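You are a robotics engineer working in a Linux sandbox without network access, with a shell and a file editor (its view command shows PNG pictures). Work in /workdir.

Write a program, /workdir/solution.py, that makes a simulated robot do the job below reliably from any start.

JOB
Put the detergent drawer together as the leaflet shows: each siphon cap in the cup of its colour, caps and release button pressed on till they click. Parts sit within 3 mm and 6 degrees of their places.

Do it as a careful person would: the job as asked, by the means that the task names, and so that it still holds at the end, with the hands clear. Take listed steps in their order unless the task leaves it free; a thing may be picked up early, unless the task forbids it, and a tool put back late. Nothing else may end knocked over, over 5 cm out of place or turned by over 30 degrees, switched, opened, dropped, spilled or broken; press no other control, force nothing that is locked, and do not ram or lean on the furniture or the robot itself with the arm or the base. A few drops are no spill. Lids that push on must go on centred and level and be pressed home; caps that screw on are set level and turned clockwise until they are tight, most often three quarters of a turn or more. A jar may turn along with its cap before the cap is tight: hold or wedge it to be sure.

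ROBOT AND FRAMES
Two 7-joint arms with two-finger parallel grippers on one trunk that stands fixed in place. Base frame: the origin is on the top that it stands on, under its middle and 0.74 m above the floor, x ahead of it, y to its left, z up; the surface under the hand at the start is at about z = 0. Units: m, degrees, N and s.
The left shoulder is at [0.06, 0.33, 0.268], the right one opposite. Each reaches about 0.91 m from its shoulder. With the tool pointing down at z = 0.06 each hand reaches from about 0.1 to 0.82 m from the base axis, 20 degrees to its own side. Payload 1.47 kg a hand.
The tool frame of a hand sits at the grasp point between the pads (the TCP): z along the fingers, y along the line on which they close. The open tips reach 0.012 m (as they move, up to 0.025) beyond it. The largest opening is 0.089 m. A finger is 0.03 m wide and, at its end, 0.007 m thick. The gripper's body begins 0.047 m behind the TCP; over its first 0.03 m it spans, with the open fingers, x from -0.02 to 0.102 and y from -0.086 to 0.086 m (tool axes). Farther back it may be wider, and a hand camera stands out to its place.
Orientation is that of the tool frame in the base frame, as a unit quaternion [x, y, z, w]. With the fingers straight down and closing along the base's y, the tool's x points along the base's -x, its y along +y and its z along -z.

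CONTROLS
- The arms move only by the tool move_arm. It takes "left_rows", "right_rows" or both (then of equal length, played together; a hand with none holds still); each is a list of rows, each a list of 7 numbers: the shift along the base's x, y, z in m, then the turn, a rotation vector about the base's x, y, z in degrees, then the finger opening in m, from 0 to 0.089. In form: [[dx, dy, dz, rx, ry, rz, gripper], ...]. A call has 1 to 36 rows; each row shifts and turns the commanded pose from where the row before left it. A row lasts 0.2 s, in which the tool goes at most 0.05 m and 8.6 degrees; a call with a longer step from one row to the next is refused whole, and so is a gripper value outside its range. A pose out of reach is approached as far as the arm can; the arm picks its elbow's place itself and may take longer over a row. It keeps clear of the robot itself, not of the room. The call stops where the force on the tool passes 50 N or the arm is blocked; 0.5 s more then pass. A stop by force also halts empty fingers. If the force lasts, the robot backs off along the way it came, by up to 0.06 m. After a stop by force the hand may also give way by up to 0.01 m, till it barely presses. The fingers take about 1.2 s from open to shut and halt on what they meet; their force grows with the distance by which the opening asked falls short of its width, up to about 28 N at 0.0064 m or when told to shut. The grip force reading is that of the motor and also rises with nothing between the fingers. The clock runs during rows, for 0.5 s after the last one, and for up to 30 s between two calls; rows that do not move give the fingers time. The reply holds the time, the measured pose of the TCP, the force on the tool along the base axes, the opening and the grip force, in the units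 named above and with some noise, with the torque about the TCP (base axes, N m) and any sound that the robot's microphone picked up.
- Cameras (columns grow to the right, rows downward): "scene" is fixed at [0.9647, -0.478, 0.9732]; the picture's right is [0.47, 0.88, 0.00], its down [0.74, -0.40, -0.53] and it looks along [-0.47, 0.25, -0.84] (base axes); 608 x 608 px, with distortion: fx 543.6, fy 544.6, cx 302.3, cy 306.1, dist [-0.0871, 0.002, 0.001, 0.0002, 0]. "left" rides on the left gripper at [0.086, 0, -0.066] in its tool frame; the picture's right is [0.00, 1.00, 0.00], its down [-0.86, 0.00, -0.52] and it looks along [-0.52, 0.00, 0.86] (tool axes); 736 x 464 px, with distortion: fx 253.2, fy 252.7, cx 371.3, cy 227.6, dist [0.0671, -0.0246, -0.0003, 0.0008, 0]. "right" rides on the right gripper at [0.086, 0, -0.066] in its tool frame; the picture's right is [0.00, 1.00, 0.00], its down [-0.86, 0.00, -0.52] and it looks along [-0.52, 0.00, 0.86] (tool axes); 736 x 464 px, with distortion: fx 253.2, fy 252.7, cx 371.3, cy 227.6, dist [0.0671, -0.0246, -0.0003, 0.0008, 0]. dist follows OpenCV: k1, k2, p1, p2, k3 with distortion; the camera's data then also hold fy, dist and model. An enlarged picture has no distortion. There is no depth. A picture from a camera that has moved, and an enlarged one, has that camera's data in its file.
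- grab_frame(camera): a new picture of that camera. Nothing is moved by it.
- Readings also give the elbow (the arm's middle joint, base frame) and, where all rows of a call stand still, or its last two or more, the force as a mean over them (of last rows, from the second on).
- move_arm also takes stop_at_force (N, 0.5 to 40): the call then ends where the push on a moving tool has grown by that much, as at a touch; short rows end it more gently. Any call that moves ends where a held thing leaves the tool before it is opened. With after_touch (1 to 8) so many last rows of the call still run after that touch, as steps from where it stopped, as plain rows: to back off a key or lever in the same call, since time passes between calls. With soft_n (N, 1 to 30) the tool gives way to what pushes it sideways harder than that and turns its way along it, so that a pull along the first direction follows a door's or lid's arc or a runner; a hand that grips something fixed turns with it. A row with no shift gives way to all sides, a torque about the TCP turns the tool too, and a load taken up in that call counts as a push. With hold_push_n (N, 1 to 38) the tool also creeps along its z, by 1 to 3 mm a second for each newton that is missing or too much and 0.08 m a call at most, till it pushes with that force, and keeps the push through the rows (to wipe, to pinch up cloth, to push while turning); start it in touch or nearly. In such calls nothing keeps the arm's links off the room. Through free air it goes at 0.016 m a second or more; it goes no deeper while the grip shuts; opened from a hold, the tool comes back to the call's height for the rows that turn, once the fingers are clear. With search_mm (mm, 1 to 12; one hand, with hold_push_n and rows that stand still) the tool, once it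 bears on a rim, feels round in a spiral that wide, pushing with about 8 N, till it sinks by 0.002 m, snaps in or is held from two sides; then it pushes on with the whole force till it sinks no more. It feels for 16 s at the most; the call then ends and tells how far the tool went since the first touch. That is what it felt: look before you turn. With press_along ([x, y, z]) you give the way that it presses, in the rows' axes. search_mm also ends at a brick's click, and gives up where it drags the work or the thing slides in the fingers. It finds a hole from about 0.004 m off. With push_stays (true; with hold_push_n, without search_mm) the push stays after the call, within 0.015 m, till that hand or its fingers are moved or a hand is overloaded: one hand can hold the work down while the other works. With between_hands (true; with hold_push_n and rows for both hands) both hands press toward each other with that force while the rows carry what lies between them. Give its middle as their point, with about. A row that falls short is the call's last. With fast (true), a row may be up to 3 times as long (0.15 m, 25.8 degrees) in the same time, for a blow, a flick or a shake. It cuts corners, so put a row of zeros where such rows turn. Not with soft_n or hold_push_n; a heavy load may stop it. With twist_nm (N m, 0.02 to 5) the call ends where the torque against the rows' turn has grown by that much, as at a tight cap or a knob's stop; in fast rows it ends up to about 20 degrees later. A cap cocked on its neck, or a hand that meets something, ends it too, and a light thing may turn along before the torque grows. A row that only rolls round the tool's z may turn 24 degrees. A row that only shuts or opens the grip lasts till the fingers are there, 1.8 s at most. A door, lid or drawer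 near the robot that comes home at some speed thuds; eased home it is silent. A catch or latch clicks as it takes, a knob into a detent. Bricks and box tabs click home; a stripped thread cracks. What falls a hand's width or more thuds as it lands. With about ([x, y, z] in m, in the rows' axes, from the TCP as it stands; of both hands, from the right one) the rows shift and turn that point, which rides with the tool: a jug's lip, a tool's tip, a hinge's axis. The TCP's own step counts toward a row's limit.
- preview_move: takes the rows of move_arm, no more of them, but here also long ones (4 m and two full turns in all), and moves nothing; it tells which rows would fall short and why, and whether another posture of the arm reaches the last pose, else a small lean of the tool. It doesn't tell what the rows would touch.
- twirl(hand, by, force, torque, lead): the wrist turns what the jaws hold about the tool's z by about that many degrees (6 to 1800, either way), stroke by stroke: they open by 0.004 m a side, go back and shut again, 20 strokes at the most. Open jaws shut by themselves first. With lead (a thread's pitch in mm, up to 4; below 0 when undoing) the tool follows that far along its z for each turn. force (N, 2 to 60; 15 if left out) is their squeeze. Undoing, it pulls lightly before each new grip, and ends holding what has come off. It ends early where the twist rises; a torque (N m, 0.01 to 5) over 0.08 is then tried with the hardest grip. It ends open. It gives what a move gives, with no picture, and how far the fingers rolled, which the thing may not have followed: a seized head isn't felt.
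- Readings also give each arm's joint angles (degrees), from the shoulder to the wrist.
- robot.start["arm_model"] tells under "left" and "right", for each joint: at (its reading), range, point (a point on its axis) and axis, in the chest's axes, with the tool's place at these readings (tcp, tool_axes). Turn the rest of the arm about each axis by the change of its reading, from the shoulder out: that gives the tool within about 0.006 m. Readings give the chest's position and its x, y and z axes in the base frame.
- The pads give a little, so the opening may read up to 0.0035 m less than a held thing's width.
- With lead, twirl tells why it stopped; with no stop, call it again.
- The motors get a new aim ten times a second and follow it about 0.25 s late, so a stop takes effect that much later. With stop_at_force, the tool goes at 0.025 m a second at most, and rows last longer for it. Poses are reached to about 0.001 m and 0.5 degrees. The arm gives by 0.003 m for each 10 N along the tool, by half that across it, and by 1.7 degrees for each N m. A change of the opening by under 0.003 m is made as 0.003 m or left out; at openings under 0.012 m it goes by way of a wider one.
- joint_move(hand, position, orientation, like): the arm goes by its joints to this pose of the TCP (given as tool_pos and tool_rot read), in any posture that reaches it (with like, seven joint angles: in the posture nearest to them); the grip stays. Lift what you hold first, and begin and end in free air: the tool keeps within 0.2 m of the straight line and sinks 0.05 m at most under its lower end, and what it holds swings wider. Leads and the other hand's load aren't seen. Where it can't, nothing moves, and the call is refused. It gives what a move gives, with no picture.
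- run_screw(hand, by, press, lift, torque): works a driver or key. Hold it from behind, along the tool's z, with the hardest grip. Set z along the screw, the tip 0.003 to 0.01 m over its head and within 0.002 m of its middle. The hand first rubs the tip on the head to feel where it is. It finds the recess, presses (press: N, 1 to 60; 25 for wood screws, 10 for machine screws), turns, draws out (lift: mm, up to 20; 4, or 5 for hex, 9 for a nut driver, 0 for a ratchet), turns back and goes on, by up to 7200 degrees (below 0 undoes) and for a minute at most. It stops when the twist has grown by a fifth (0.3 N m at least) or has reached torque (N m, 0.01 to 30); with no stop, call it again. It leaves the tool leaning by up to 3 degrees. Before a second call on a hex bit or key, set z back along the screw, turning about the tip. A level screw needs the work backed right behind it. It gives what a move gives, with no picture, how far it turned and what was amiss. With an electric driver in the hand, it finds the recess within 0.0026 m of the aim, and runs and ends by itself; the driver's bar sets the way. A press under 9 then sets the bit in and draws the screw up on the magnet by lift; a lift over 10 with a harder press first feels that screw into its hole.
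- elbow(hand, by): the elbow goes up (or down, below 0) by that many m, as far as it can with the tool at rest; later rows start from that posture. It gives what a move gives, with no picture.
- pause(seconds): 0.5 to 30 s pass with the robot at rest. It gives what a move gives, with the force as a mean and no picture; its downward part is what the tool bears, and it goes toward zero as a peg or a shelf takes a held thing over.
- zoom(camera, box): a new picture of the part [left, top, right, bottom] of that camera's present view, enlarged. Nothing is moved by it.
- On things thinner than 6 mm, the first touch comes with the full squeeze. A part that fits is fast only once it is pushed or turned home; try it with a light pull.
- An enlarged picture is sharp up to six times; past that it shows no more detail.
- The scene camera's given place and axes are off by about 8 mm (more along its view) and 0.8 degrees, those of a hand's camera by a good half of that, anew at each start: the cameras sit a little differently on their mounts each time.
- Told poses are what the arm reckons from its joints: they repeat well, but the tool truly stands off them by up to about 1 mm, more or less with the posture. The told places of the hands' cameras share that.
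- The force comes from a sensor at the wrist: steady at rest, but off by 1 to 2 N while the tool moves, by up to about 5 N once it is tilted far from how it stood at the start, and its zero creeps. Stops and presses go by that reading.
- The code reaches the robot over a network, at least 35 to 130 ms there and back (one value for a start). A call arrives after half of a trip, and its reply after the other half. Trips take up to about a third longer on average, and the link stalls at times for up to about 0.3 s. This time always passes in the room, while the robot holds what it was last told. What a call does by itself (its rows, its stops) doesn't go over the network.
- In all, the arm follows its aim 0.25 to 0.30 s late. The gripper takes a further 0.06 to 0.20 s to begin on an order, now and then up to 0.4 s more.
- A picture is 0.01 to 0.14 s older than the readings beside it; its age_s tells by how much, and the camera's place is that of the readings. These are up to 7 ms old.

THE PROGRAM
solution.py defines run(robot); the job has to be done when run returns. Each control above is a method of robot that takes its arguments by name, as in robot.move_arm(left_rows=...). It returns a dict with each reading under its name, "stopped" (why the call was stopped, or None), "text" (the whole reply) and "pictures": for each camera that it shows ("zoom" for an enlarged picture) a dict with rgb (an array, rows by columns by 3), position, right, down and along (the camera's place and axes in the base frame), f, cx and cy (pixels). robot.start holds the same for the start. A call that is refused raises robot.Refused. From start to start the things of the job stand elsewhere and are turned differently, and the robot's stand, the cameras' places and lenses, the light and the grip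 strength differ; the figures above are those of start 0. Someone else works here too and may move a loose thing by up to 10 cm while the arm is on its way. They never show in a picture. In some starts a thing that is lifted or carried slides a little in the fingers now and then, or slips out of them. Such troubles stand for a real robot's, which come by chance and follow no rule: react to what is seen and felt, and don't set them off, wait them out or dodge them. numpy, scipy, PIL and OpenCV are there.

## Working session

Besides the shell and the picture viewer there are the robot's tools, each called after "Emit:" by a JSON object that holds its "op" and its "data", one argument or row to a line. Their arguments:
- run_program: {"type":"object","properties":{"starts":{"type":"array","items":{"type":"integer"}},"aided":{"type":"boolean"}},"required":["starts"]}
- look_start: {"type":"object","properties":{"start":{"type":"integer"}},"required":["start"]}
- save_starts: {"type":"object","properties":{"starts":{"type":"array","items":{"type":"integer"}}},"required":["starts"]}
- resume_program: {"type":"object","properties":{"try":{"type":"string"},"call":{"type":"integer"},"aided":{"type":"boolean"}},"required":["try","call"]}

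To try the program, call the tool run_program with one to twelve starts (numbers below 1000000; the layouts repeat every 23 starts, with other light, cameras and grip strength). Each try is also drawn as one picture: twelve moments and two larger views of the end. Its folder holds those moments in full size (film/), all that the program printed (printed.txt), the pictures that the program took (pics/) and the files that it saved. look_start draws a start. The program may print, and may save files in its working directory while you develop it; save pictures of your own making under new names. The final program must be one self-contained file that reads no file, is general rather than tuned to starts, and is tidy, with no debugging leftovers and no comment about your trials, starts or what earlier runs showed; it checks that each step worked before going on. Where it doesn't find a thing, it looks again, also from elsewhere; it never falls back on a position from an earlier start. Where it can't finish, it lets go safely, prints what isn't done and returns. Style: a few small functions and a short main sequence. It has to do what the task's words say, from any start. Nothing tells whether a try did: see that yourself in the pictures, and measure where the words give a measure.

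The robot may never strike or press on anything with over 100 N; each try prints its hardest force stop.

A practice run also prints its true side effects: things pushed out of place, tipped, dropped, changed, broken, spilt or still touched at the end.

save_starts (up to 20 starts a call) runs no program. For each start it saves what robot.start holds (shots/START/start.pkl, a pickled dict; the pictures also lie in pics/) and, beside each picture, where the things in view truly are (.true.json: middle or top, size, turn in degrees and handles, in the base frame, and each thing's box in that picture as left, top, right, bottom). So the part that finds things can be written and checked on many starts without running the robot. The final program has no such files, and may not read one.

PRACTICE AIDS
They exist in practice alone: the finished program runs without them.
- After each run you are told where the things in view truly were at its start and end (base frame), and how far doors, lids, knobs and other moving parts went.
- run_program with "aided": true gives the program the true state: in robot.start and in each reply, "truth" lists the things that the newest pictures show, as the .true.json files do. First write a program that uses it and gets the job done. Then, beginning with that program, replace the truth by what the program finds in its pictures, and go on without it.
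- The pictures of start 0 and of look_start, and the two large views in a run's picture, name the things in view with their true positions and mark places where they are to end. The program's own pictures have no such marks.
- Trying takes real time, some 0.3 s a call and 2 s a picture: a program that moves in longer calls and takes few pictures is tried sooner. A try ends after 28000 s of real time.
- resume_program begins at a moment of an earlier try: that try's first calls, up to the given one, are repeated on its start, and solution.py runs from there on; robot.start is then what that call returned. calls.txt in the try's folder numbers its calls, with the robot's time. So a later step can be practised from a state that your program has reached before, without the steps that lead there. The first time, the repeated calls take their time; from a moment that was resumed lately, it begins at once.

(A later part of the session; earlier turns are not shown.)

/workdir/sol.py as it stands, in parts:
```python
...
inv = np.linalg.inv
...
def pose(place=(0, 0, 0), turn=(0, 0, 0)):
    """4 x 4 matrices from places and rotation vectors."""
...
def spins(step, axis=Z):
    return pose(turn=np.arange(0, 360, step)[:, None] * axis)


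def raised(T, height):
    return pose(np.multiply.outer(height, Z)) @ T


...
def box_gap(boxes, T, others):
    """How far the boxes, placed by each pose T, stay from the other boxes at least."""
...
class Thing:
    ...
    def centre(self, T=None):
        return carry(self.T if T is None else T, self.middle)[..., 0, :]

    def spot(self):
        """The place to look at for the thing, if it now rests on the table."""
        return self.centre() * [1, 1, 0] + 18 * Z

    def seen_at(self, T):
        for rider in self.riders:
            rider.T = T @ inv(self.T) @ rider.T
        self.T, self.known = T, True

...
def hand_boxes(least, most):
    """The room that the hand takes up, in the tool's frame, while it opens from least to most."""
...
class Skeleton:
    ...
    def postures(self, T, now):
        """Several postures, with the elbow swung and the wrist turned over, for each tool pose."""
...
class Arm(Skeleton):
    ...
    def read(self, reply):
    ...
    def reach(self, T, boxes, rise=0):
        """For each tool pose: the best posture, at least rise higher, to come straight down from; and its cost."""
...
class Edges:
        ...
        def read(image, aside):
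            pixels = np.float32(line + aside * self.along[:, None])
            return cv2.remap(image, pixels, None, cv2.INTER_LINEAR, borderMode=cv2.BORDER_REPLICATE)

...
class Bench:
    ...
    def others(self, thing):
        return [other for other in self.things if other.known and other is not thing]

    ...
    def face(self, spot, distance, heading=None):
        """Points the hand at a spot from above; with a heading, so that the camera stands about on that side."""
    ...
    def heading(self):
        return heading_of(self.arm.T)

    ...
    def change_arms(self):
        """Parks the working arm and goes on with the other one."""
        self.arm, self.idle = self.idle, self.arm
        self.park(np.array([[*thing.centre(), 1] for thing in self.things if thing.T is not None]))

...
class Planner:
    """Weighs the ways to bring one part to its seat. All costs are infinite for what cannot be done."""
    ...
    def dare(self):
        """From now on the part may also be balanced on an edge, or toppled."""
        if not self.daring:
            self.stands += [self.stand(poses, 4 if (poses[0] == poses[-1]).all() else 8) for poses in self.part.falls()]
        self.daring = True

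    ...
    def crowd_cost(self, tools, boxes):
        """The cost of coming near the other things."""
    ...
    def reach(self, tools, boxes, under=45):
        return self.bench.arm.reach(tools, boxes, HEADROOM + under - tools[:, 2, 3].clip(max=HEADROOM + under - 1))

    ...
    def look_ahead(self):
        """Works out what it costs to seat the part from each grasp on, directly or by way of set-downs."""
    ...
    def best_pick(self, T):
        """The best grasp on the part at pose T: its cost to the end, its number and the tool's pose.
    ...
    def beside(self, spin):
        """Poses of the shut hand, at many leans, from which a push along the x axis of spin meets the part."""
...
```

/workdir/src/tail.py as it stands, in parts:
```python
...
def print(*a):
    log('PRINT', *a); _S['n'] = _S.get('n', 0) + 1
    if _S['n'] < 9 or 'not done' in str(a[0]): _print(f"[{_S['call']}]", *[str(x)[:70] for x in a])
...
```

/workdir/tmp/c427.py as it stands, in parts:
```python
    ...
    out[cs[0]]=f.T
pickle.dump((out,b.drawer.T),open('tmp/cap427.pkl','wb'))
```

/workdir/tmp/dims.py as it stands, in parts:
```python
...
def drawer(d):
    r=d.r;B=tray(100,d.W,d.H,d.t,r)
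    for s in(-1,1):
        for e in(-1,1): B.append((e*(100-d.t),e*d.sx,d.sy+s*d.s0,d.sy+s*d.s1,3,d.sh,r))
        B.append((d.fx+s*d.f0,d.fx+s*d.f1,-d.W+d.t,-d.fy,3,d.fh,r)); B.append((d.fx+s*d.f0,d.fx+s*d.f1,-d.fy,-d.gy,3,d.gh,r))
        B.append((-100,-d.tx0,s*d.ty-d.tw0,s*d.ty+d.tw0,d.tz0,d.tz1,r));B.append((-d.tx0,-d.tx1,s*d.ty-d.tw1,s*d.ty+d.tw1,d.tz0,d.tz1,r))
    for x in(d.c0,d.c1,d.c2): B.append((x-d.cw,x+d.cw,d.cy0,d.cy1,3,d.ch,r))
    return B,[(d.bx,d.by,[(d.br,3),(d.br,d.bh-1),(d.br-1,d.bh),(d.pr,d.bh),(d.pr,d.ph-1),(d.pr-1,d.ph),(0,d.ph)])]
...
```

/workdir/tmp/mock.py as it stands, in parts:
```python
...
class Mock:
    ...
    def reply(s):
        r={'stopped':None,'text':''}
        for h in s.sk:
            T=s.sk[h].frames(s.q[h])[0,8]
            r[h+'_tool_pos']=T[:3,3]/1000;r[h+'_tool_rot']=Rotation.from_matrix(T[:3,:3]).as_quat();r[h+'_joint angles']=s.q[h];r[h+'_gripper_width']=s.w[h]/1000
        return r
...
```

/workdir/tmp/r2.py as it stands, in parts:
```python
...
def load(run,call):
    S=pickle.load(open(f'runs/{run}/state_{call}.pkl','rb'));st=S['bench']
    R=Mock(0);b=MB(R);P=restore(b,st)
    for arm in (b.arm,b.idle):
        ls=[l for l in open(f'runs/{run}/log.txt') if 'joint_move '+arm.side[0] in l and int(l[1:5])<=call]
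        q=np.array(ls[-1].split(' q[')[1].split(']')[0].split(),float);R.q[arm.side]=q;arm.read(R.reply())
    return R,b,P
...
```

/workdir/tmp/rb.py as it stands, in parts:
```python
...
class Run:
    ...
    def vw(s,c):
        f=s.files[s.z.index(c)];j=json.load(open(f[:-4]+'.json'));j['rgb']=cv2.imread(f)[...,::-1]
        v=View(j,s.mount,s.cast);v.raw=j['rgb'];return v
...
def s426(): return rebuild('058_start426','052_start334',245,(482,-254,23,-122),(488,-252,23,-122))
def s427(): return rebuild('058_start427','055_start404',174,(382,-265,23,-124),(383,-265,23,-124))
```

```bash
cd /workdir; cat > tmp/q1.py <<'E'
from rb import *
import time as tm
R,b,P,r=s426()
T,D=pickle.load(open('tmp/cover426_324.pkl','rb'))
b.drawer.seen_at(D)
print({n:(t.known,None if t.T is None else t.centre().round()) for n,t in P.items()},[x.name for x in b.drawer.riders])
part=P['cover'];part.T=T;part.known=True
pl=Planner(b,part);pl.dare();pl.look_ahead()
print('pick',pl.best_pick(T)[0],pl.roomy)
boxes=hand_boxes(0,0)
t=tm.time()
for k,spin in enumerate(spins(15)):
    tools, way = pl.beside(spin), pose(np.outer([0, 10, 20, 30], spin[:3, 0]))
    cost = sum(pl.crowd_cost(step @ tools, boxes) for step in way)
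    c0=pl.crowd_cost(tools,boxes)
    c2=pl.crowd_cost(raised(way[1:] @ part.T, 3), part.cores)
    gaps=[min(box_gap(part.cores,inv(o.T)@raised(w@part.T,3)[None],o.boxes)[0] for o in b.others(part)) for w in way]
    print(15*k,np.isfinite(c0).sum(),np.isfinite(cost).sum(),c2.round(2),np.round(gaps,1))
print(tm.time()-t)
E
python3 tmp/q1.py; cat tmp/r2.py | head -50
```

```text
{'drawer': (True, array([ 487., -254.,   23.])), 'block': (True, array([ 240., -132.,   10.])), 'divider': (True, array([ 485., -256.,   32.])), 'flap': (True, array([ 439., -275.,   31.])), 'blue cup': (True, array([ 536., -231.,   20.])), 'green cup': (True, array([ 498., -293.,   20.])), 'blue cap': (True, array([ 549., -211.,   30.])), 'green cap': (True, array([ 491., -304.,   30.])), 'cover': (True, array([ 522., -503.,    9.])), 'button': (True, array([ 327., -430.,    9.])), 'front': (True, array([ 615., -300.,   28.]))} ['divider', 'flap', 'blue cup', 'green cup', 'blue cap', 'green cap']
pick inf False
0 0 0 [inf inf inf] [ -0.3  -8.2 -16.4 -23.9]
15 0 0 [inf inf inf] [ -0.3  -6.4 -12.9 -19.3]
30 0 0 [inf inf inf] [ -0.3  -4.2  -8.5 -12.5]
45 7 2 [inf inf inf] [-0.3 -1.7 -3.5 -4.7]
60 82 26 [inf inf inf] [-0.3 -0.6 -0.9 -1.2]
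75 61 2 [inf inf inf] [-0.3 -3.2 -6.1 -8.9]
90 21 0 [inf inf inf] [ -0.3  -5.6 -10.8 -16.1]
105 0 0 [inf inf inf] [ -0.3  -7.6 -14.9 -22.1]
120 0 0 [inf inf inf] [ -0.3  -9.1 -17.9 -24.2]
135 0 0 [inf inf inf] [ -0.3 -10.  -19.8 -22.4]
150 0 0 [inf inf inf] [ -0.3 -10.3 -20.3 -21.9]
165 0 0 [inf inf inf] [ -0.3  -9.9 -19.5 -22.7]
180 0 0 [inf inf inf] [ -0.3  -8.8 -17.3 -24.7]
195 0 0 [inf inf inf] [ -0.3  -7.2 -14.  -20.9]
210 7 0 [inf inf inf] [ -0.3  -5.1  -9.8 -14.5]
225 62 44 [inf inf inf] [-0.3 -2.6 -4.9 -7.2]
240 60 41 [inf inf inf] [-0.3 -3.2 -1.7 -3.7]
255 1 0 [inf inf inf] [ -0.3  -5.7  -6.7 -10.6]
270 0 0 [inf inf inf] [ -0.3  -6.3 -11.4 -17.1]
285 0 0 [inf inf inf] [ -0.3  -7.6 -15.2 -22.9]
300 0 0 [inf inf inf] [ -0.3  -9.  -18.1 -27.1]
315 0 0 [inf inf inf] [ -0.3  -9.8 -19.6 -28.2]
330 0 0 [inf inf inf] [ -0.3  -9.9 -19.9 -28. ]
345 0 0 [inf inf inf] [ -0.3  -9.4 -18.8 -26.6]
3.0096211433410645
from mock import *
from r1 import restore
import re
def load(run,call):
    S=pickle.load(open(f'runs/{run}/state_{call}.pkl','rb'));st=S['bench']
    R=Mock(0);b=MB(R);P=restore(b,st)
    for arm in (b.arm,b.idle):
        ls=[l for l in open(f'runs/{run}/log.txt') if 'joint_move '+arm.side[0] in l and int(l[1:5])<=call]
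        q=np.array(ls[-1].split(' q[')[1].split(']')[0].split(),float);R.q[arm.side]=q;arm.read(R.reply())
    return R,b,P
if __name__=='__main__':
    R,b,P=load('027_start132',274);part=P['cover'];pl=Planner(b,part);pl.look_ahead()
    print('finite direct',np.isfinite(pl.direct).sum(),'stands',pl.stand_cost)
    g=pl.grasps;steep=-g.tool[:,2,2]>.99
    tools,which=pl.pairs(part.home(),np.where(steep,0,np.inf));c=pl.by_width(lambda *a:pl.release_heights(*a)[1],tools,which)
    print(np.unique(np.c_[g.width[which],np.isfinite(c)],axis=0,return_counts=True))
    seen=set()
    for k in np.flatnonzero(np.isfinite(c)):
        key=(g.width[which[k]],*tools[k,:3,0].round(1))
        if key not in seen:
            seen.add(key);why(b.arm,tools[k],hand_boxes(g.width[which[k]],g.width[which[k]]+8),135-tools[k,2,3])
    print(len(seen))
```

```bash
cd /workdir; cat src/a_base.py
```

```text
"""Puts the detergent drawer together as its leaflet shows. Lengths are in mm, angles in degrees.

Each part is found by fitting a model of its edges to the hand camera's pictures. A grasp is planned that suits
both where the part lies and where it belongs, with a set-down between if need be. The part is lined up in the
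hand against the drawer, lowered by feel, and checked by sight.
"""
import contextlib
import itertools
import time
from collections import namedtuple

import cv2
import numpy as np
from scipy.optimize import least_squares
from scipy.spatial import ConvexHull
from scipy.spatial.transform import Rotation

# ---------------------------------------------------------------- geometry

X, Y, Z = np.eye(3)
CORNERS = np.array(list(itertools.product((-1, 1), repeat=3)))
inv = np.linalg.inv
chance = np.random.default_rng(0)


class Setback(Exception):
    """A step did not work."""


class NoWay(Setback):
    """The arm finds no way to a posture."""


class OutOfReach(Setback):
    """The working arm does not reach a part where it lies."""


def persist(step, tries=3):
    """Does a step again after a setback, till the tries are used up."""
    for _ in range(tries - 1):
        try:
            return step()
        except Setback as setback:
            print(setback)
    return step()


def norm(v):
    return np.sqrt((v * v).sum(-1))


def unit(v):
    return v / np.maximum(norm(v), 1e-9)[..., None]


def pose(place=(0, 0, 0), turn=(0, 0, 0)):
    """4 x 4 matrices from places and rotation vectors."""
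    place, turn = np.broadcast_arrays(np.asarray(place, float), np.asarray(turn, float))
    T = np.zeros(place.shape[:-1] + (4, 4))
    T[..., :3, :3] = Rotation.from_rotvec(np.radians(turn).reshape(-1, 3)).as_matrix().reshape(place.shape + (3,))
    T[..., :3, 3], T[..., 3, 3] = place, 1
    return T


def spins(step, axis=Z):
    return pose(turn=np.arange(0, 360, step)[:, None] * axis)


def raised(T, height):
    return pose(np.multiply.outer(height, Z)) @ T


def carry(T, points):
    return np.atleast_2d(points) @ T[..., :3, :3].swapaxes(-1, -2) + T[..., None, :3, 3]


def difference(A, B):
    """The shift and the turn, in the base's axes, that take pose A to pose B."""
    R = B[..., :3, :3] @ A[..., :3, :3].swapaxes(-1, -2)
    turn = np.degrees(Rotation.from_matrix(R.reshape(-1, 3, 3)).as_rotvec()).reshape(R.shape[:-1])
    return B[..., :3, 3] - A[..., :3, 3], turn


def heading_of(T):
    return np.degrees(np.arctan2(T[1, 0], T[0, 0]))


def moved(T, shift, turn, about):
    """Pose T turned about a point and shifted, in the base's axes."""
    return pose(about + shift, turn) @ pose(-about) @ T


def as_boxes(rows):
    """Rows of (x0, x1, y0, y1, z0, z1) as rows of (middle, half size)."""
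    ends = np.array([row[:6] for row in rows], float).reshape(-1, 3, 2)
    return np.stack([ends.mean(2), np.ptp(ends, axis=2) / 2], 1)


def corners(boxes):
    return (boxes[:, :1] + boxes[:, 1:] * CORNERS).reshape(-1, 3)


def bounds(points):
    return as_boxes([np.c_[points.min(0), points.max(0)].ravel()])


def lowest(T, boxes):
    return carry(T, corners(boxes))[..., 2].min(-1)


def box_gap(boxes, T, others):
    """How far the boxes, placed by each pose T, stay from the other boxes at least."""
    own = T[:, :3, :3].swapaxes(1, 2)
    crossed = unit(np.cross(own[:, :, None], np.eye(3)).reshape(-1, 9, 3) + 1e-6)
    axes = np.concatenate([own, np.broadcast_to(np.eye(3), own.shape), crossed], 1).swapaxes(1, 2)
    apart = abs((carry(T, boxes[:, 0]) @ axes)[:, :, None] - (others[:, 0] @ axes)[:, None])
    reach = (boxes[:, 1] @ abs(own @ axes))[:, :, None] + (others[:, 1] @ abs(axes))[:, None]
    return (apart - reach).max(3).min((1, 2))


def ball_gap(points, radii, boxes):
    """How far each set of balls stays from the boxes."""
    return np.min([(norm(np.maximum(abs(points - middle) - half, 0)) - radii).min(-1) for middle, half in boxes], 0)


def hidden(points, eye, boxes):
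    """Which points have one of the boxes between them and the eye."""
    slope = 1 / (eye - points + 1e-9)[:, None]
    middle, half = (boxes[:, 0] - points[:, None]) * slope, (boxes[:, 1] - .45) * abs(slope)
    enter, leave = (middle - half).max(2), (middle + half).min(2)
    return (enter < leave) & (leave > 0) & (enter < 1)


# ---------------------------------------------------------------- the things

def box_edges(boxes, bevels):
    """Points along the boxes' edges, as rows of (point, stretch of edge, normal, normal, radius, box number)."""
    for number, ((middle, half), bevel) in enumerate(zip(boxes, bevels)):
        for axis, i, j in itertools.product(range(3), (-1, 1), (-1, 1)):
            along, u, v = np.roll(np.eye(3), -axis, 0)
            count = int(np.clip(half[axis] / 2, 1, 25))
            for t in (np.arange(count) + .5) / count * 2 - 1:
                point = middle + (half - bevel) * (t * along + i * u + j * v)
                beside = point + (bevel + .4 * np.array([[1, -1], [-1, 1], [1, 1]])) @ [i * u, j * v]
                if not (abs(beside[:, None] - boxes[:, 0]) < boxes[:, 1]).all(2).any():
                    yield [*point, *along * 2 * half / count, *i * u, *j * v, bevel, number]


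def round_edges(x, y, outline):
    """The same for the rims and flanks of a turned shape, whose outline is a list of (radius, z)."""
    steps = unit(np.diff(outline, axis=0))
    for (radius, z), before, after in zip(outline[1:], steps, steps[1:]):
        if before[0] * after[1] > before[1] * after[0]:
            for out in spins(15)[:, :3, 0]:
                yield [*[x, y, z] + radius * out, *np.cross(Z, out) * radius / 3, *before[1] * out - before[0] * Z,
                       *after[1] * out - after[0] * Z, 0, -1]
    for (radius, low), (upper, high) in zip(outline, outline[1:]):
        if radius == upper:
            for z, i, j in itertools.product(np.arange(low + 1.5, high, 3), (-1, 1), (-1, 1)):
                yield [x, y, z, *3 * Z, *i * X, *j * Y, radius, -2]


class Thing:
    """A shape of bevelled boxes and turned pieces.

    T is its pose when last seen, and its riders move with it. A thing that is astray may lie in any way. Up to the
    height sunk it may be hidden by a holder that has not been found yet.
    """

    def __init__(self, name, colour, boxes=(), rounds=(), symmetry=360):
        self.name, self.colour = name, colour
        self.T, self.known, self.astray, self.riders, self.sunk = None, False, False, [], -np.inf
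        self.twins = spins(symmetry)
        shafts = [(x, y, r, low, top) for x, y, outline in rounds
                  for (r, low), (upper, _), (_, top) in zip(outline, outline[1:], outline[2:])
                  if r == upper and top > low]
        self.boxes, self.cores = (as_boxes([*boxes, *[(x - k * r, x + k * r, y - k * r, y + k * r, low, top)
                                                      for x, y, r, low, top in shafts]]) for k in (1, .7))
        self.solids = [corners(box[None]) for box in self.boxes[:len(boxes)]]
        self.solids += [np.vstack([r * spins(30)[:, :3, 0] + [x, y, z] for z in ends]) for x, y, r, *ends in shafts]
        self.edges = np.array([*box_edges(self.boxes[:len(boxes)], [box[6] for box in boxes]),
                               *[row for shape in rounds for row in round_edges(*shape)]])
        self.outer = bounds(corners(self.boxes))
        self.middle, self.radius = self.outer[0, 0], norm(self.outer[0, 1])
        self.weight = np.average(self.boxes[:, 0], 0, self.boxes[:, 1].prod(1))
        self.rests = self.stable_rests()

    def stable_rests(self):
        """The different poses in which the thing can stay on a table, upright first."""
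        planes = ConvexHull(corners(self.boxes)).equations
        rests = []
        for *down, offset in sorted(planes.tolist(), key=lambda plane: (round(plane[2], 3), plane[0])):
            rest = pose(-offset * Z, np.degrees(Rotation.align_vectors([-Z], [down])[0].as_rotvec()))
            height = carry(rest, self.weight)[0, 2]
            foot = self.weight + height * (np.array(down) + .13 * spins(45)[:, :3, 0] @ rest[:3, :3])
            known = any((self.twins[:, :3, :3] @ down @ -other[2, :3]).max() > .999 for other in rests)
            if (foot @ planes[:, :3].T + planes[:, 3]).max() < .01 and not known:
                rests.append(rest)
        return rests

    def centre(self, T=None):
        return carry(self.T if T is None else T, self.middle)[..., 0, :]

    def spot(self):
        """The place to look at for the thing, if it now rests on the table."""
        return self.centre() * [1, 1, 0] + 18 * Z

    def seen_at(self, T):
        for rider in self.riders:
            rider.T = T @ inv(self.T) @ rider.T
        self.T, self.known = T, True

    def twin(self, T, near):
        """Of the poses that are the same as T by symmetry, the one most like near."""
        options = T @ self.twins
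        return options[(options[:, :3, :3] * near[:3, :3]).sum((1, 2)).argmax()]

    def flips(self, T):
        """Pose T, and the thing turned end for end in that place."""
        turns = [0 * Z, 180 * X, 180 * Y, 180 * Z][:4 if len(self.twins) == 1 else 2]
        return T @ pose(self.middle, turns) @ pose(-self.middle)

    def apart(self, A, B):
        """How far the thing's corners lie apart in two poses."""
        return norm(carry(A - self.twin(B, A), corners(self.outer))).max()

    def edges_facing(self, eyes, rows=slice(None)):
        """For eyes in the thing's frame: its edge points, their normals, which are outline, and which face the eye."""
        points, tangents, first, second = self.edges[rows, :12].reshape(-1, 4, 3).swapaxes(0, 1)
        radius, number = self.edges[rows, 12:].T
        rays = unit(points - eyes)
        facing = (first * rays).sum(-1), (second * rays).sum(-1)
        outline = facing[0] * facing[1] < 0
        across = unit(np.cross(tangents, rays))
        across *= np.sign((across * (first + second)).sum(-1))[..., None]
        normals = np.where(outline[..., None], across, unit(first + second))
        crease = (np.maximum(*facing) < -.1) & (number > -2) & (radius < 2)
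        return points + radius[:, None] * normals, normals, outline, outline | crease

    def edges_seen(self, T, eye):
        """At pose T: the edge points that show from the eye, their tangents and normals, and which are outline."""
        eye = carry(inv(T), eye)[0]
        points, normals, outline, shown = self.edges_facing(eye)
        foreign = self.edges[:, 13:] != np.arange(len(self.cores))
        shown &= ~(hidden(points + .2 * normals, eye, self.cores) & foreign).any(1)
        R = T[:3, :3].T
        return carry(T, points[shown]), self.edges[shown, 3:6] @ R, normals[shown] @ R, outline[shown]


class Part(Thing):
    """A thing to be fitted.

    seat is its place in the frame of its host, entry how high over the seat it first meets the host, and drop how
    high over the seat it may be let go. Each handle is a closing axis, a box by which the part can be held, and a cost.
    """

    def __init__(self, name, colour, host, seat, entry, drop, handles, clicks=False, **shape):
        super().__init__(name, colour, **shape)
        self.host, self.seat, self.entry, self.drop = host, seat, entry, drop
        self.handles, self.clicks = handles, clicks
        self.stands = list(self.rests)

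    def home(self):
        return self.host.T @ self.seat

    def falls(self):
        """The ways in which the part stays balanced or topples when let go at a tilt, as poses from first to last."""
        for frame in pose(turn=[0 * Z, 90 * Z, 90 * Y]):
            turns = pose(turn=np.arange(-180, 540)[:, None] * X) @ frame @ pose(-self.weight)
            heights = -lowest(turns, self.boxes)
            rolled = pose(np.c_[0 * heights, -np.radians(heights.cumsum()), heights]) @ turns
            crests = np.flatnonzero(np.diff(np.sign(np.diff(heights))) < 0) + 1
            for start in range(180, 540, 15):
                before, after = crests[crests <= start].max(), crests[crests > start].min()
                end = before + heights[before:after].argmin()
                if end == start or before + 8 < start < after - 8:
                    yield rolled[np.linspace(start, end, 6).astype(int)]


def tray(x, y, height, floor):
    return [(-x, 3 - x, -y, y, 0, height, .5), (x - 3, x, -y, y, 0, height, .5),
            (3 - x, x - 3, -y, 3 - y, 0, height, .5), (3 - x, x - 3, y - 3, y, 0, height, .5),
            (3 - x, x - 3, 3 - y, y - 3, 0, floor, .5)]


def post(radius, low, high):
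    return [(radius, low), (radius, high - 1), (radius - 1, high)]


def make_drawer():
    boxes = tray(100, 60, 46, 4) + [(x - 1.5, x + 1.5, 9, 57, 4, 16, .5) for x in (54, -6, -90)]
    for s in (-1, 1):
        boxes += [(91 * end, 97 * end, 2.4 * s, 5.4 * s, 4, 46, .5) for end in (-1, 1)]
        boxes += [(40 + 2.4 * s, 40 + 5.4 * s, -57, -51, 4, 46, .5), (40 + 2.4 * s, 40 + 5.4 * s, -51, -8, 4, 14, .5),
                  (-104, -100, 36 * s - 3, 36 * s + 3, 0, 42, .5), (-107, -104, 36 * s - 7, 36 * s + 7, 0, 42, .5)]
    drawer = Thing('drawer', 'white', boxes, [(76, 31, post(9, 4, 26) + post(4, 26, 38) + [(0, 38)])])
    del drawer.rests[1:]
    return drawer


def make_block():
    rails = [(-60, 60, y + 2.4 * s, y + 9 * s, 8, 20, .5) for y in (-22, 22) for s in (-1, 1)]
    return Thing('block', 'table', [(-75, 75, -36, 36, 0, 8, .5), *rails], symmetry=180)


def make_plate(name, colour, drawer, seat, x, height, tab, top):
    boxes = [(-x, x, -2, 2, 0, height, .5), (-tab, tab, -2, 2, height, top, .5)]
    handles = [(0, boxes[1], 0), (1, (-tab, tab, -2, 2, 0, top), 4), (2, (-tab, tab, -2, 2, 0, top), 3)]
    handles += [(0, boxes[0], 2)] if x < 40 else []
    part = Part(name, colour, drawer, seat, 42, 12, handles, boxes=boxes, symmetry=180)
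    part.rests.insert(0, pose(8 * Z))
    return part


def make_cup(name, colour, drawer, seat, x, stem):
    handles = [(0, (s * x, s * (x - 3), -16, 16, 14, 32), 0) for s in (-1, 1)]
    handles += [(1, (stem - 4, stem + 4, -4, 4, 8, 25), 0)]
    handles += [(axis, (-x, x, -26.5, 26.5, 0, 32), 1) for axis in (0, 1)]
    shape = dict(boxes=tray(x, 26.5, 32, 3), rounds=[(stem, 0, post(4, 3, 26) + [(0, 26)])])
    return Part(name, colour, drawer, seat, 56, 9, handles, **shape)


def make_cap(name, colour, host, seat, radius, length, entry):
    outline = [(4.3, 3), (4.3, .9), (5.2, 0), (radius, 0), (radius, length - 1.5), (radius - 1.5, length), (0, length)]
    handles = [(1, (-4, 4, -radius, radius, length - 20, length - 1.5), 0), (1, (-4, 4, -radius, radius, 0, 20), 3),
               (2, (-6, 6, -6, 6, 0, length), 4)]
    return Part(name, colour, host, seat, entry, 9, handles, clicks=True, rounds=[(0, 0, outline)], symmetry=1)


def make_cover(drawer):
    boxes = [(-70, 70, -26.5, 26.5, 0, 4, 0), (1, 7, -18, 18, 4, 18, 1.3)]
    holes = [(x, 0, [(r + 1, 4), (r, 4), (r, 0), (r + 1, 0)])
             for x, r in ((-54, 8.7), (-22, 14.8), (28, 11.8), (55, 8.7))]
    handles = [(0, boxes[1], 0), (1, boxes[1], 3)] + [(1, (x - 20, x + 20, -26.5, 26.5, 0, 4), 3) for x in (-50, 0, 50)]
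    return Part('cover', 'white', drawer, pose([-18, 29.5, 36]), 24, 6, handles, boxes=boxes, rounds=holes)


def make_front(drawer):
    boxes = [(-12, 0, -70, 70, 0, 58, 2.5), (-19, -12, -40, 40, 42, 50, 1)]
    for y in (-36, 36):
        boxes += [(0, 7, y + 3.6 * s, y + 10.4 * s, 0, 42, 0) for s in (-1, 1)]
        boxes += [(0, 7, y - 10.4, y + 10.4, 42, 45, 0)]
    handles = [(0, (-19, 0, -16, 16, 42, 50), 0)] + [(0, (-12, 0, y - 16, y + 16, 40, 56), 0) for y in (-52, 0, 52)]
    handles += [(1, boxes[1], 2), (2, (-10, -2, -16, 16, 0, 58), 2)]
    handles += [(1, (0, 7, y - 10.4, y + 10.4, 15, 45), 2) for y in (-36, 36)]
    return Part('front', 'white', drawer, pose([-107.4, 0, .5]), 46, 8, handles, boxes=boxes)


def make_parts(drawer):
    """The parts in the leaflet's order."""
    blue = make_cup('blue cup', 'blue', drawer, pose([-48, 29.5, 4]), 40, -24)
    green = make_cup('green cup', 'green', drawer, pose([24, 29.5, 4]), 28, 13)
    return [make_plate('divider', 'white', drawer, pose([0, 0, 4]), 96.5, 42, 16, 56),
            make_plate('flap', 'orange', drawer, pose([40, -29.5, 4], 90 * Z), 27, 38, 12, 54),
            blue, green,
            make_cap('blue cap', 'blue', blue, pose([-24, 0, 4]), 8, 44, 22),
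            make_cap('green cap', 'green', green, pose([13, 0, 4]), 8, 44, 22),
            make_cover(drawer),
            make_cap('button', 'red', drawer, pose([76, 31, 26]), 9, 26, 13),
            make_front(drawer)]
```

```bash
cd /workdir; grep -n "flips" src/*.py; cat runs/058_start427/printed.txt; tail -n 60 runs/058_start427/calls.txt | cut -c1-150; ls runs/058_start427; cat tmp/mock.py
```

```text
src/a_base.py:218:    def flips(self, T):
src/c_vision.py:434:    flipped = [fit(views, part, T, LOOSE, others) for T in part.flips(best.T)]
not found: divider
blue cup: it has slipped out of the fingers
blue cap: it has slipped out of the fingers
blue cap: it is not where it was
blue cap: it is not where it was
blue cap: it is not where it was
blue cap: no way there
blue cap: the fingers had no room to take it
blue cap: the fingers had no room to take it
blue cap: the fingers had no room to take it
blue cap: the fingers had no room to take it
blue cap: the fingers had no room to take it
blue cap: the fingers had no room to take it
blue cap: no way there
blue cap: no way there
blue cap: no way there
blue cap: no way there
the blue cap could not be fitted; not done: blue cap, green cap, cover, button, front
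360 771.6 s zoom
361 774.7 s joint_move
362 775.1 s zoom
363 779.0 s joint_move
364 779.5 s zoom
365 806.2 s move_arm
366 811.3 s joint_move
367 811.7 s preview_move
368 816.8 s move_arm
369 819.5 s move_arm
370 821.5 s move_arm
371 823.6 s move_arm
372 825.1 s joint_move
373 825.6 s zoom
374 829.5 s joint_move
375 829.9 s zoom
376 832.9 s joint_move
377 833.3 s zoom
378 865.0 s move_arm
379 867.3 s joint_move
380 867.7 s preview_move
381 872.6 s move_arm
382 875.6 s move_arm
383 877.7 s move_arm
384 880.0 s move_arm
385 881.3 s joint_move
386 881.7 s zoom
387 888.0 s joint_move
388 888.4 s zoom
389 891.5 s joint_move
390 891.9 s zoom
391 924.0 s move_arm
392 925.4 s joint_move
393 925.9 s preview_move
394 930.7 s move_arm
395 933.3 s move_arm
396 935.4 s move_arm
397 937.5 s move_arm
398 939.0 s joint_move
399 939.5 s zoom
400 941.9 s joint_move
401 942.3 s zoom
402 945.6 s joint_move
403 946.0 s zoom
404 975.4 s move_arm
405 977.2 s joint_move
406 977.6 s preview_move
407 982.5 s move_arm
408 985.2 s move_arm
409 987.3 s move_arm
410 989.4 s move_arm
411 990.8 s joint_move
412 991.2 s zoom
413 997.4 s joint_move
414 997.8 s zoom
415 1000.8 s joint_move
416 1001.2 s zoom
417 1024.4 s joint_move
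418 1027.1 s joint_move
419 1058.2 s joint_move
calls.txt
film
film.png
pics
printed.txt
solution.py
from common import *
sol.time=type('t',(),{'sleep':staticmethod(lambda s:None)})
class Mock:
    class Refused(Exception): pass
    def __init__(s,i):
        s.start=pickle.load(open(f'shots/{i}/start.pkl','rb'));s.sk={h:Skeleton(h) for h in('left','right')}
        s.q={h:np.array(s.start[h+'_joint angles']) for h in s.sk};s.w={h:89 for h in s.sk};s.clock=0;s.hold=0;s.jm=0
    def reply(s):
        r={'stopped':None,'text':''}
        for h in s.sk:
            T=s.sk[h].frames(s.q[h])[0,8]
            r[h+'_tool_pos']=T[:3,3]/1000;r[h+'_tool_rot']=Rotation.from_matrix(T[:3,:3]).as_quat();r[h+'_joint angles']=s.q[h];r[h+'_gripper_width']=s.w[h]/1000
        return r
    def move_arm(s,**k):
        for h in s.sk:
            if h+'_rows' not in k: continue
            T=s.sk[h].frames(s.q[h])[0,8]
            assert 1<=len(k[h+'_rows'])<=36
            for r in k[h+'_rows']:
                r=np.array(r);assert norm(r[:3])<=.05 and (norm(r[3:6])<=8.6 or norm(r[:5])==0 and abs(r[5])<24),r
                T=moved(T,1000*r[:3],r[3:6],T[:3,3]);q,ok=s.sk[h].solve(T[None],s.q[h][None],6);s.q[h]=q[0]
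                if not ok[0]: print('   !! row short',h,T[:3,3],q[0])
                s.w[h]=max(r[6]*1000,s.hold)
            n=len(k[h+'_rows'])
        s.clock+=.2*n+.6
        return s.reply()
    def preview_move(s,**k): return {'text':''}
    def joint_move(s,hand,position,orientation,like):
        s.clock+=1+abs(np.array(like)-s.q[hand]).max()/52;s.q[hand]=np.array(like);s.jm+=1;return s.reply()
def lean(T): return round(float(np.degrees(np.arccos(np.clip(-T[2,2],-1,1)))))
class MB(Bench):
    def view(s,*a,**k): s.robot.clock+=.3;return None
    def look(s,t): return True
    def track(s,*a): return True
    def track_load(s,*a): return True
TABLES=pickle.load(open('tmp/tables.pkl','rb'))
def setup(i,rng=None):
    R=Mock(i);b=MB(R);P={t.name:t for t in b.things};tr=truth(i,P)
    for n,t in P.items():
        if n in tr: t.seen_at(tr[n])
    b.leaflet=tr['leaflet'];b.table=TABLES.get(i%23) or (pose(b.leaflet[:3,3],np.round(difference(np.eye(4),b.leaflet)[1]/45)*45),as_boxes([(-720,720,-530,310,0,0)]));b.table=b.table[0]@pose(b.table[1][0,0]);b.fence()
    divider, flap = b.parts[:2]
    b.block.seen_at(flap.T @ pose([0, 22 * np.sign(carry(inv(flap.T), divider.centre())[0, 1]), -8]))
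    for a in (b.arm,b.idle): a.move(raised(a.T,450-a.T[2,3]))
    spots=np.array([[*t.centre(),1] for t in b.parts if t.colour!='white'])
    if spots[:,1].sum()<0: b.arm,b.idle=b.idle,b.arm
    b.park(spots)
    return R,b,P
def why(arm,T,boxes,rise):
    print('tool',T[:3,3],'x',T[:3,0],'z',T[:3,2],'r',norm(T[:2,3]-arm.base[:2]).round())
    q,ok=arm.postures(raised(T,rise)[None],arm.q)
    for k in range(len(q)):
        qq=q[k:k+1];out=f' {int(ok[k])} {qq[0].round()}'
        for sh in(1,.5,0):
            qq,o=arm.solve(raised(T,rise*sh)[None],qq,4);gp=arm.gaps(qq,boxes);out+=f' | {int(o[0])} sl{np.minimum(qq-JOINT_LOW,JOINT_HIGH-qq).min():.0f} {gp[:,0].clip(max=99).astype(int)}'
        print(out)
```

```bash
cd /workdir; cat > tmp/q2.py <<'E'
from rb import *
import time as tm
R,b,P,r=s427()
Ts,D=pickle.load(open('tmp/cap427.pkl','rb'))
b.drawer.seen_at(D)
print(b.arm.side,{n:(t.known,None if t.T is None else t.centre().round()) for n,t in P.items()},[x.name for x in b.drawer.riders])
part=P['blue cap'];part.T=Ts[412];part.known=True
print(part.T.round(2), b.leaflet.round(2))
b.face(part.centre(),110,0)
print(b.arm.q.round(),b.idle.q.round())
b.change_arms()
print('parked',b.idle.q.round(),b.idle.T[:3,3].round(),'working',b.arm.side,b.arm.q.round())
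for k in range(4):
    try:
        b.face(b.drawer.centre(),170,b.heading()+90);print('faced',b.arm.q.round())
    except Setback as e: print('face',e)
try: b.change_arms()
except Setback as e: print('park',e)
print('parked',b.idle.q.round(),b.idle.T[:3,3].round(),'working',b.arm.side,b.arm.q.round())
try:
    b.face(part.centre(),110,0);print('ok')
except Setback as e: print('face',e)
E
time python3 tmp/q2.py; ls runs/058_start427/film
```

```text
right {'drawer': (True, array([ 382., -263.,   23.])), 'block': (True, array([ 478., -457.,   10.])), 'divider': (True, array([ 381., -266.,   32.])), 'flap': (True, array([ 334., -282.,   31.])), 'blue cup': (True, array([ 432., -243.,   20.])), 'green cup': (True, array([ 392., -302.,   19.])), 'blue cap': (True, array([308., -82.,   9.])), 'green cap': (True, array([ 581., -608.,    8.])), 'cover': (True, array([210.,  33.,   9.])), 'button': (True, array([ 356., -122.,    9.])), 'front': (True, array([ 150., -117.,   29.]))} ['divider', 'flap', 'blue cup', 'green cup']
[[   0.     -0.57    0.82  485.27]
 [  -0.     -0.82   -0.57 -178.36]
 [   1.      0.     -0.      7.82]
 [   0.      0.      0.      1.  ]] [[  0.63   0.78   0.   422.78]
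 [ -0.78   0.63  -0.   -75.74]
 [ -0.     0.     1.     0.08]
 [  0.     0.     0.     1.  ]]
[-11.  -7.  29. 152.  27.  16.  -6.] [ 73. -82.  30. 120.  42. 132.  18.]
parked [  6. -94.  20. 103.  67. 158. 100.] [-245. -154.  380.] working left [ 73. -82.  30. 120.  42. 132.  18.]
faced [61. 46.  0. 55.  0. 78. 61.]
faced [ 61.  46.   0.  55.   0.  78. 151.]
faced [  61.   46.    0.   55.   -0.   78. -119.]
faced [ 61.  46.   0.  55.  -0.  78. -29.]
parked [ 82. -63.  46. 110.  45. 115.  41.] [-291.  330.  380.] working right [  6. -94.  20. 103.  67. 158. 100.]
ok
00_0s.png
01_47s.png
02_78s.png
03_123s.png
04_156s.png
05_217s.png
06_287s.png
07_395s.png
08_506s.png
09_753s.png
10_924s.png
11_1058s.png
real	0m12.661s
user	0m10.087s
sys	0m2.718s
```

View /workdir/runs/058_start427/film/11_1058s.png

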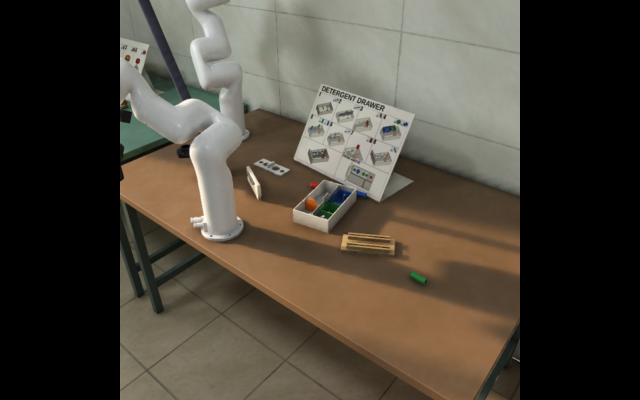

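```bash
cd /workdir; cat > tmp/q3.py <<'E'
from rb import *
import time as tm
R,b,P,r=s427()
Ts,D=pickle.load(open('tmp/cap427.pkl','rb'))
b.drawer.seen_at(D)
part=P['blue cap'];part.T=Ts[412];part.known=True
# camera poses of the last views
for c in (412,414,416):
    v=r.vw(c);T=v.told@inv(b.arm.camera);print(c,T[:3,3].round(),T[:3,0].round(2),T[:3,2].round(2))
q,cost=b.arm.reach(T[None],b.arm.boxes());print(q.round(),cost)
qs,ok=b.arm.postures(T[None],b.arm.q)
print(np.c_[qs.round(),ok])
ql=b.idle.q.copy()
for q0 in qs[ok][[0,2,3]]:
    R.q['right']=q0;R.q['left']=ql
    if b.arm.side!='right': b.arm,b.idle=b.idle,b.arm
    b.arm.read(R.reply());b.idle.read(R.reply());b.arm.barred=[];b.idle.barred=[]
    R.jm=0;c0=R.clock
    try: b.change_arms()
    except Setback as e: print('park',e)
    print('from',q0.round(),'parked',b.idle.q.round(),b.idle.T[:3,3].round(),'moves',R.jm,R.clock-c0)
    try: b.change_arms()
    except Setback as e: print('park',e)
    t=tm.time()
    try:
        b.face(part.spot(),80+45,b.heading());print('ok',b.arm.q.round(),tm.time()-t)
    except Setback as e: print('face',e,tm.time()-t)
E
time python3 tmp/q3.py; cd runs/058_start427/film; python3 -c "
from PIL import Image
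a=[Image.open(f).crop((120,0,520,400)) for f in ('02_78s.png','10_924s.png','11_1058s.png')]
o=Image.new('RGB',(1200,400))
for i,x in enumerate(a): o.paste(x,(400*i,0))
o.save('/workdir/tmp/v.png')"
```

```text
412 [ 508. -241.  140.] [-0.71  0.67  0.24] [ 0.    0.34 -0.94]
414 [ 508. -201.  146.] [ 0. -1.  0.] [ 0. -0. -1.]
416 [ 509. -195.  146.] [ 1. -0.  0.] [ 0. -0. -1.]
[[ 17.   6.   0. 125.  -0.  50.  17.]] [0.51]
[[   9.    6.    8.  125.   -1.   50.   18.    1.]
 [  17.    6.    0.  125.   -0.   50.   17.    1.]
 [ -23.    7.   41.  124.   -6.   50.   22.    1.]
 [  57.    7.  -41.  124.    6.   50.   12.    1.]
 [ -41.   11.   59.  124.  -12.   51.   26.    1.]
 [  74.   11.  -59.  124.   12.   51.    8.    1.]
 [  21.   34.   -7.   84. -172.  -63. -167.    0.]
 [  12.   34.    7.   84.  172.  -63. -160.    0.]
 [-124.  -52.  111.   89. -131.  -75.  160.    1.]
 [ 158.  -52. -111.   89.  131.  -75. -126.    1.]]
from [  9.   6.   8. 125.  -1.  50.  18.] parked [ 14. -98.  -5. 109. -26. 168. -41.] [-158. -454.  380.] moves 3 5.272868649634281
ok [ 43.  -4. -17. 142. -32.  35.   7.] 0.33947277069091797
from [-23.   7.  41. 124.  -6.  50.  22.] parked [  0. -97. -12. 113. -38. 161. -65.] [-158. -454.  380.] moves 3 5.127620199329705
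ok [ 43.  -4. -17. 142. -32.  35.   7.] 0.33399391174316406
from [ 57.   7. -41. 124.   6.  50.  12.] parked [ 30. -97. -12. 113. -38. 161.  25.] [ -67. -546.  380.] moves 3 5.128100364778035
ok [ 17.   5.  -0. 126.   0.  49.  17.] 0.3382558822631836
real	0m2.684s
user	0m2.667s
sys	0m0.180s
```

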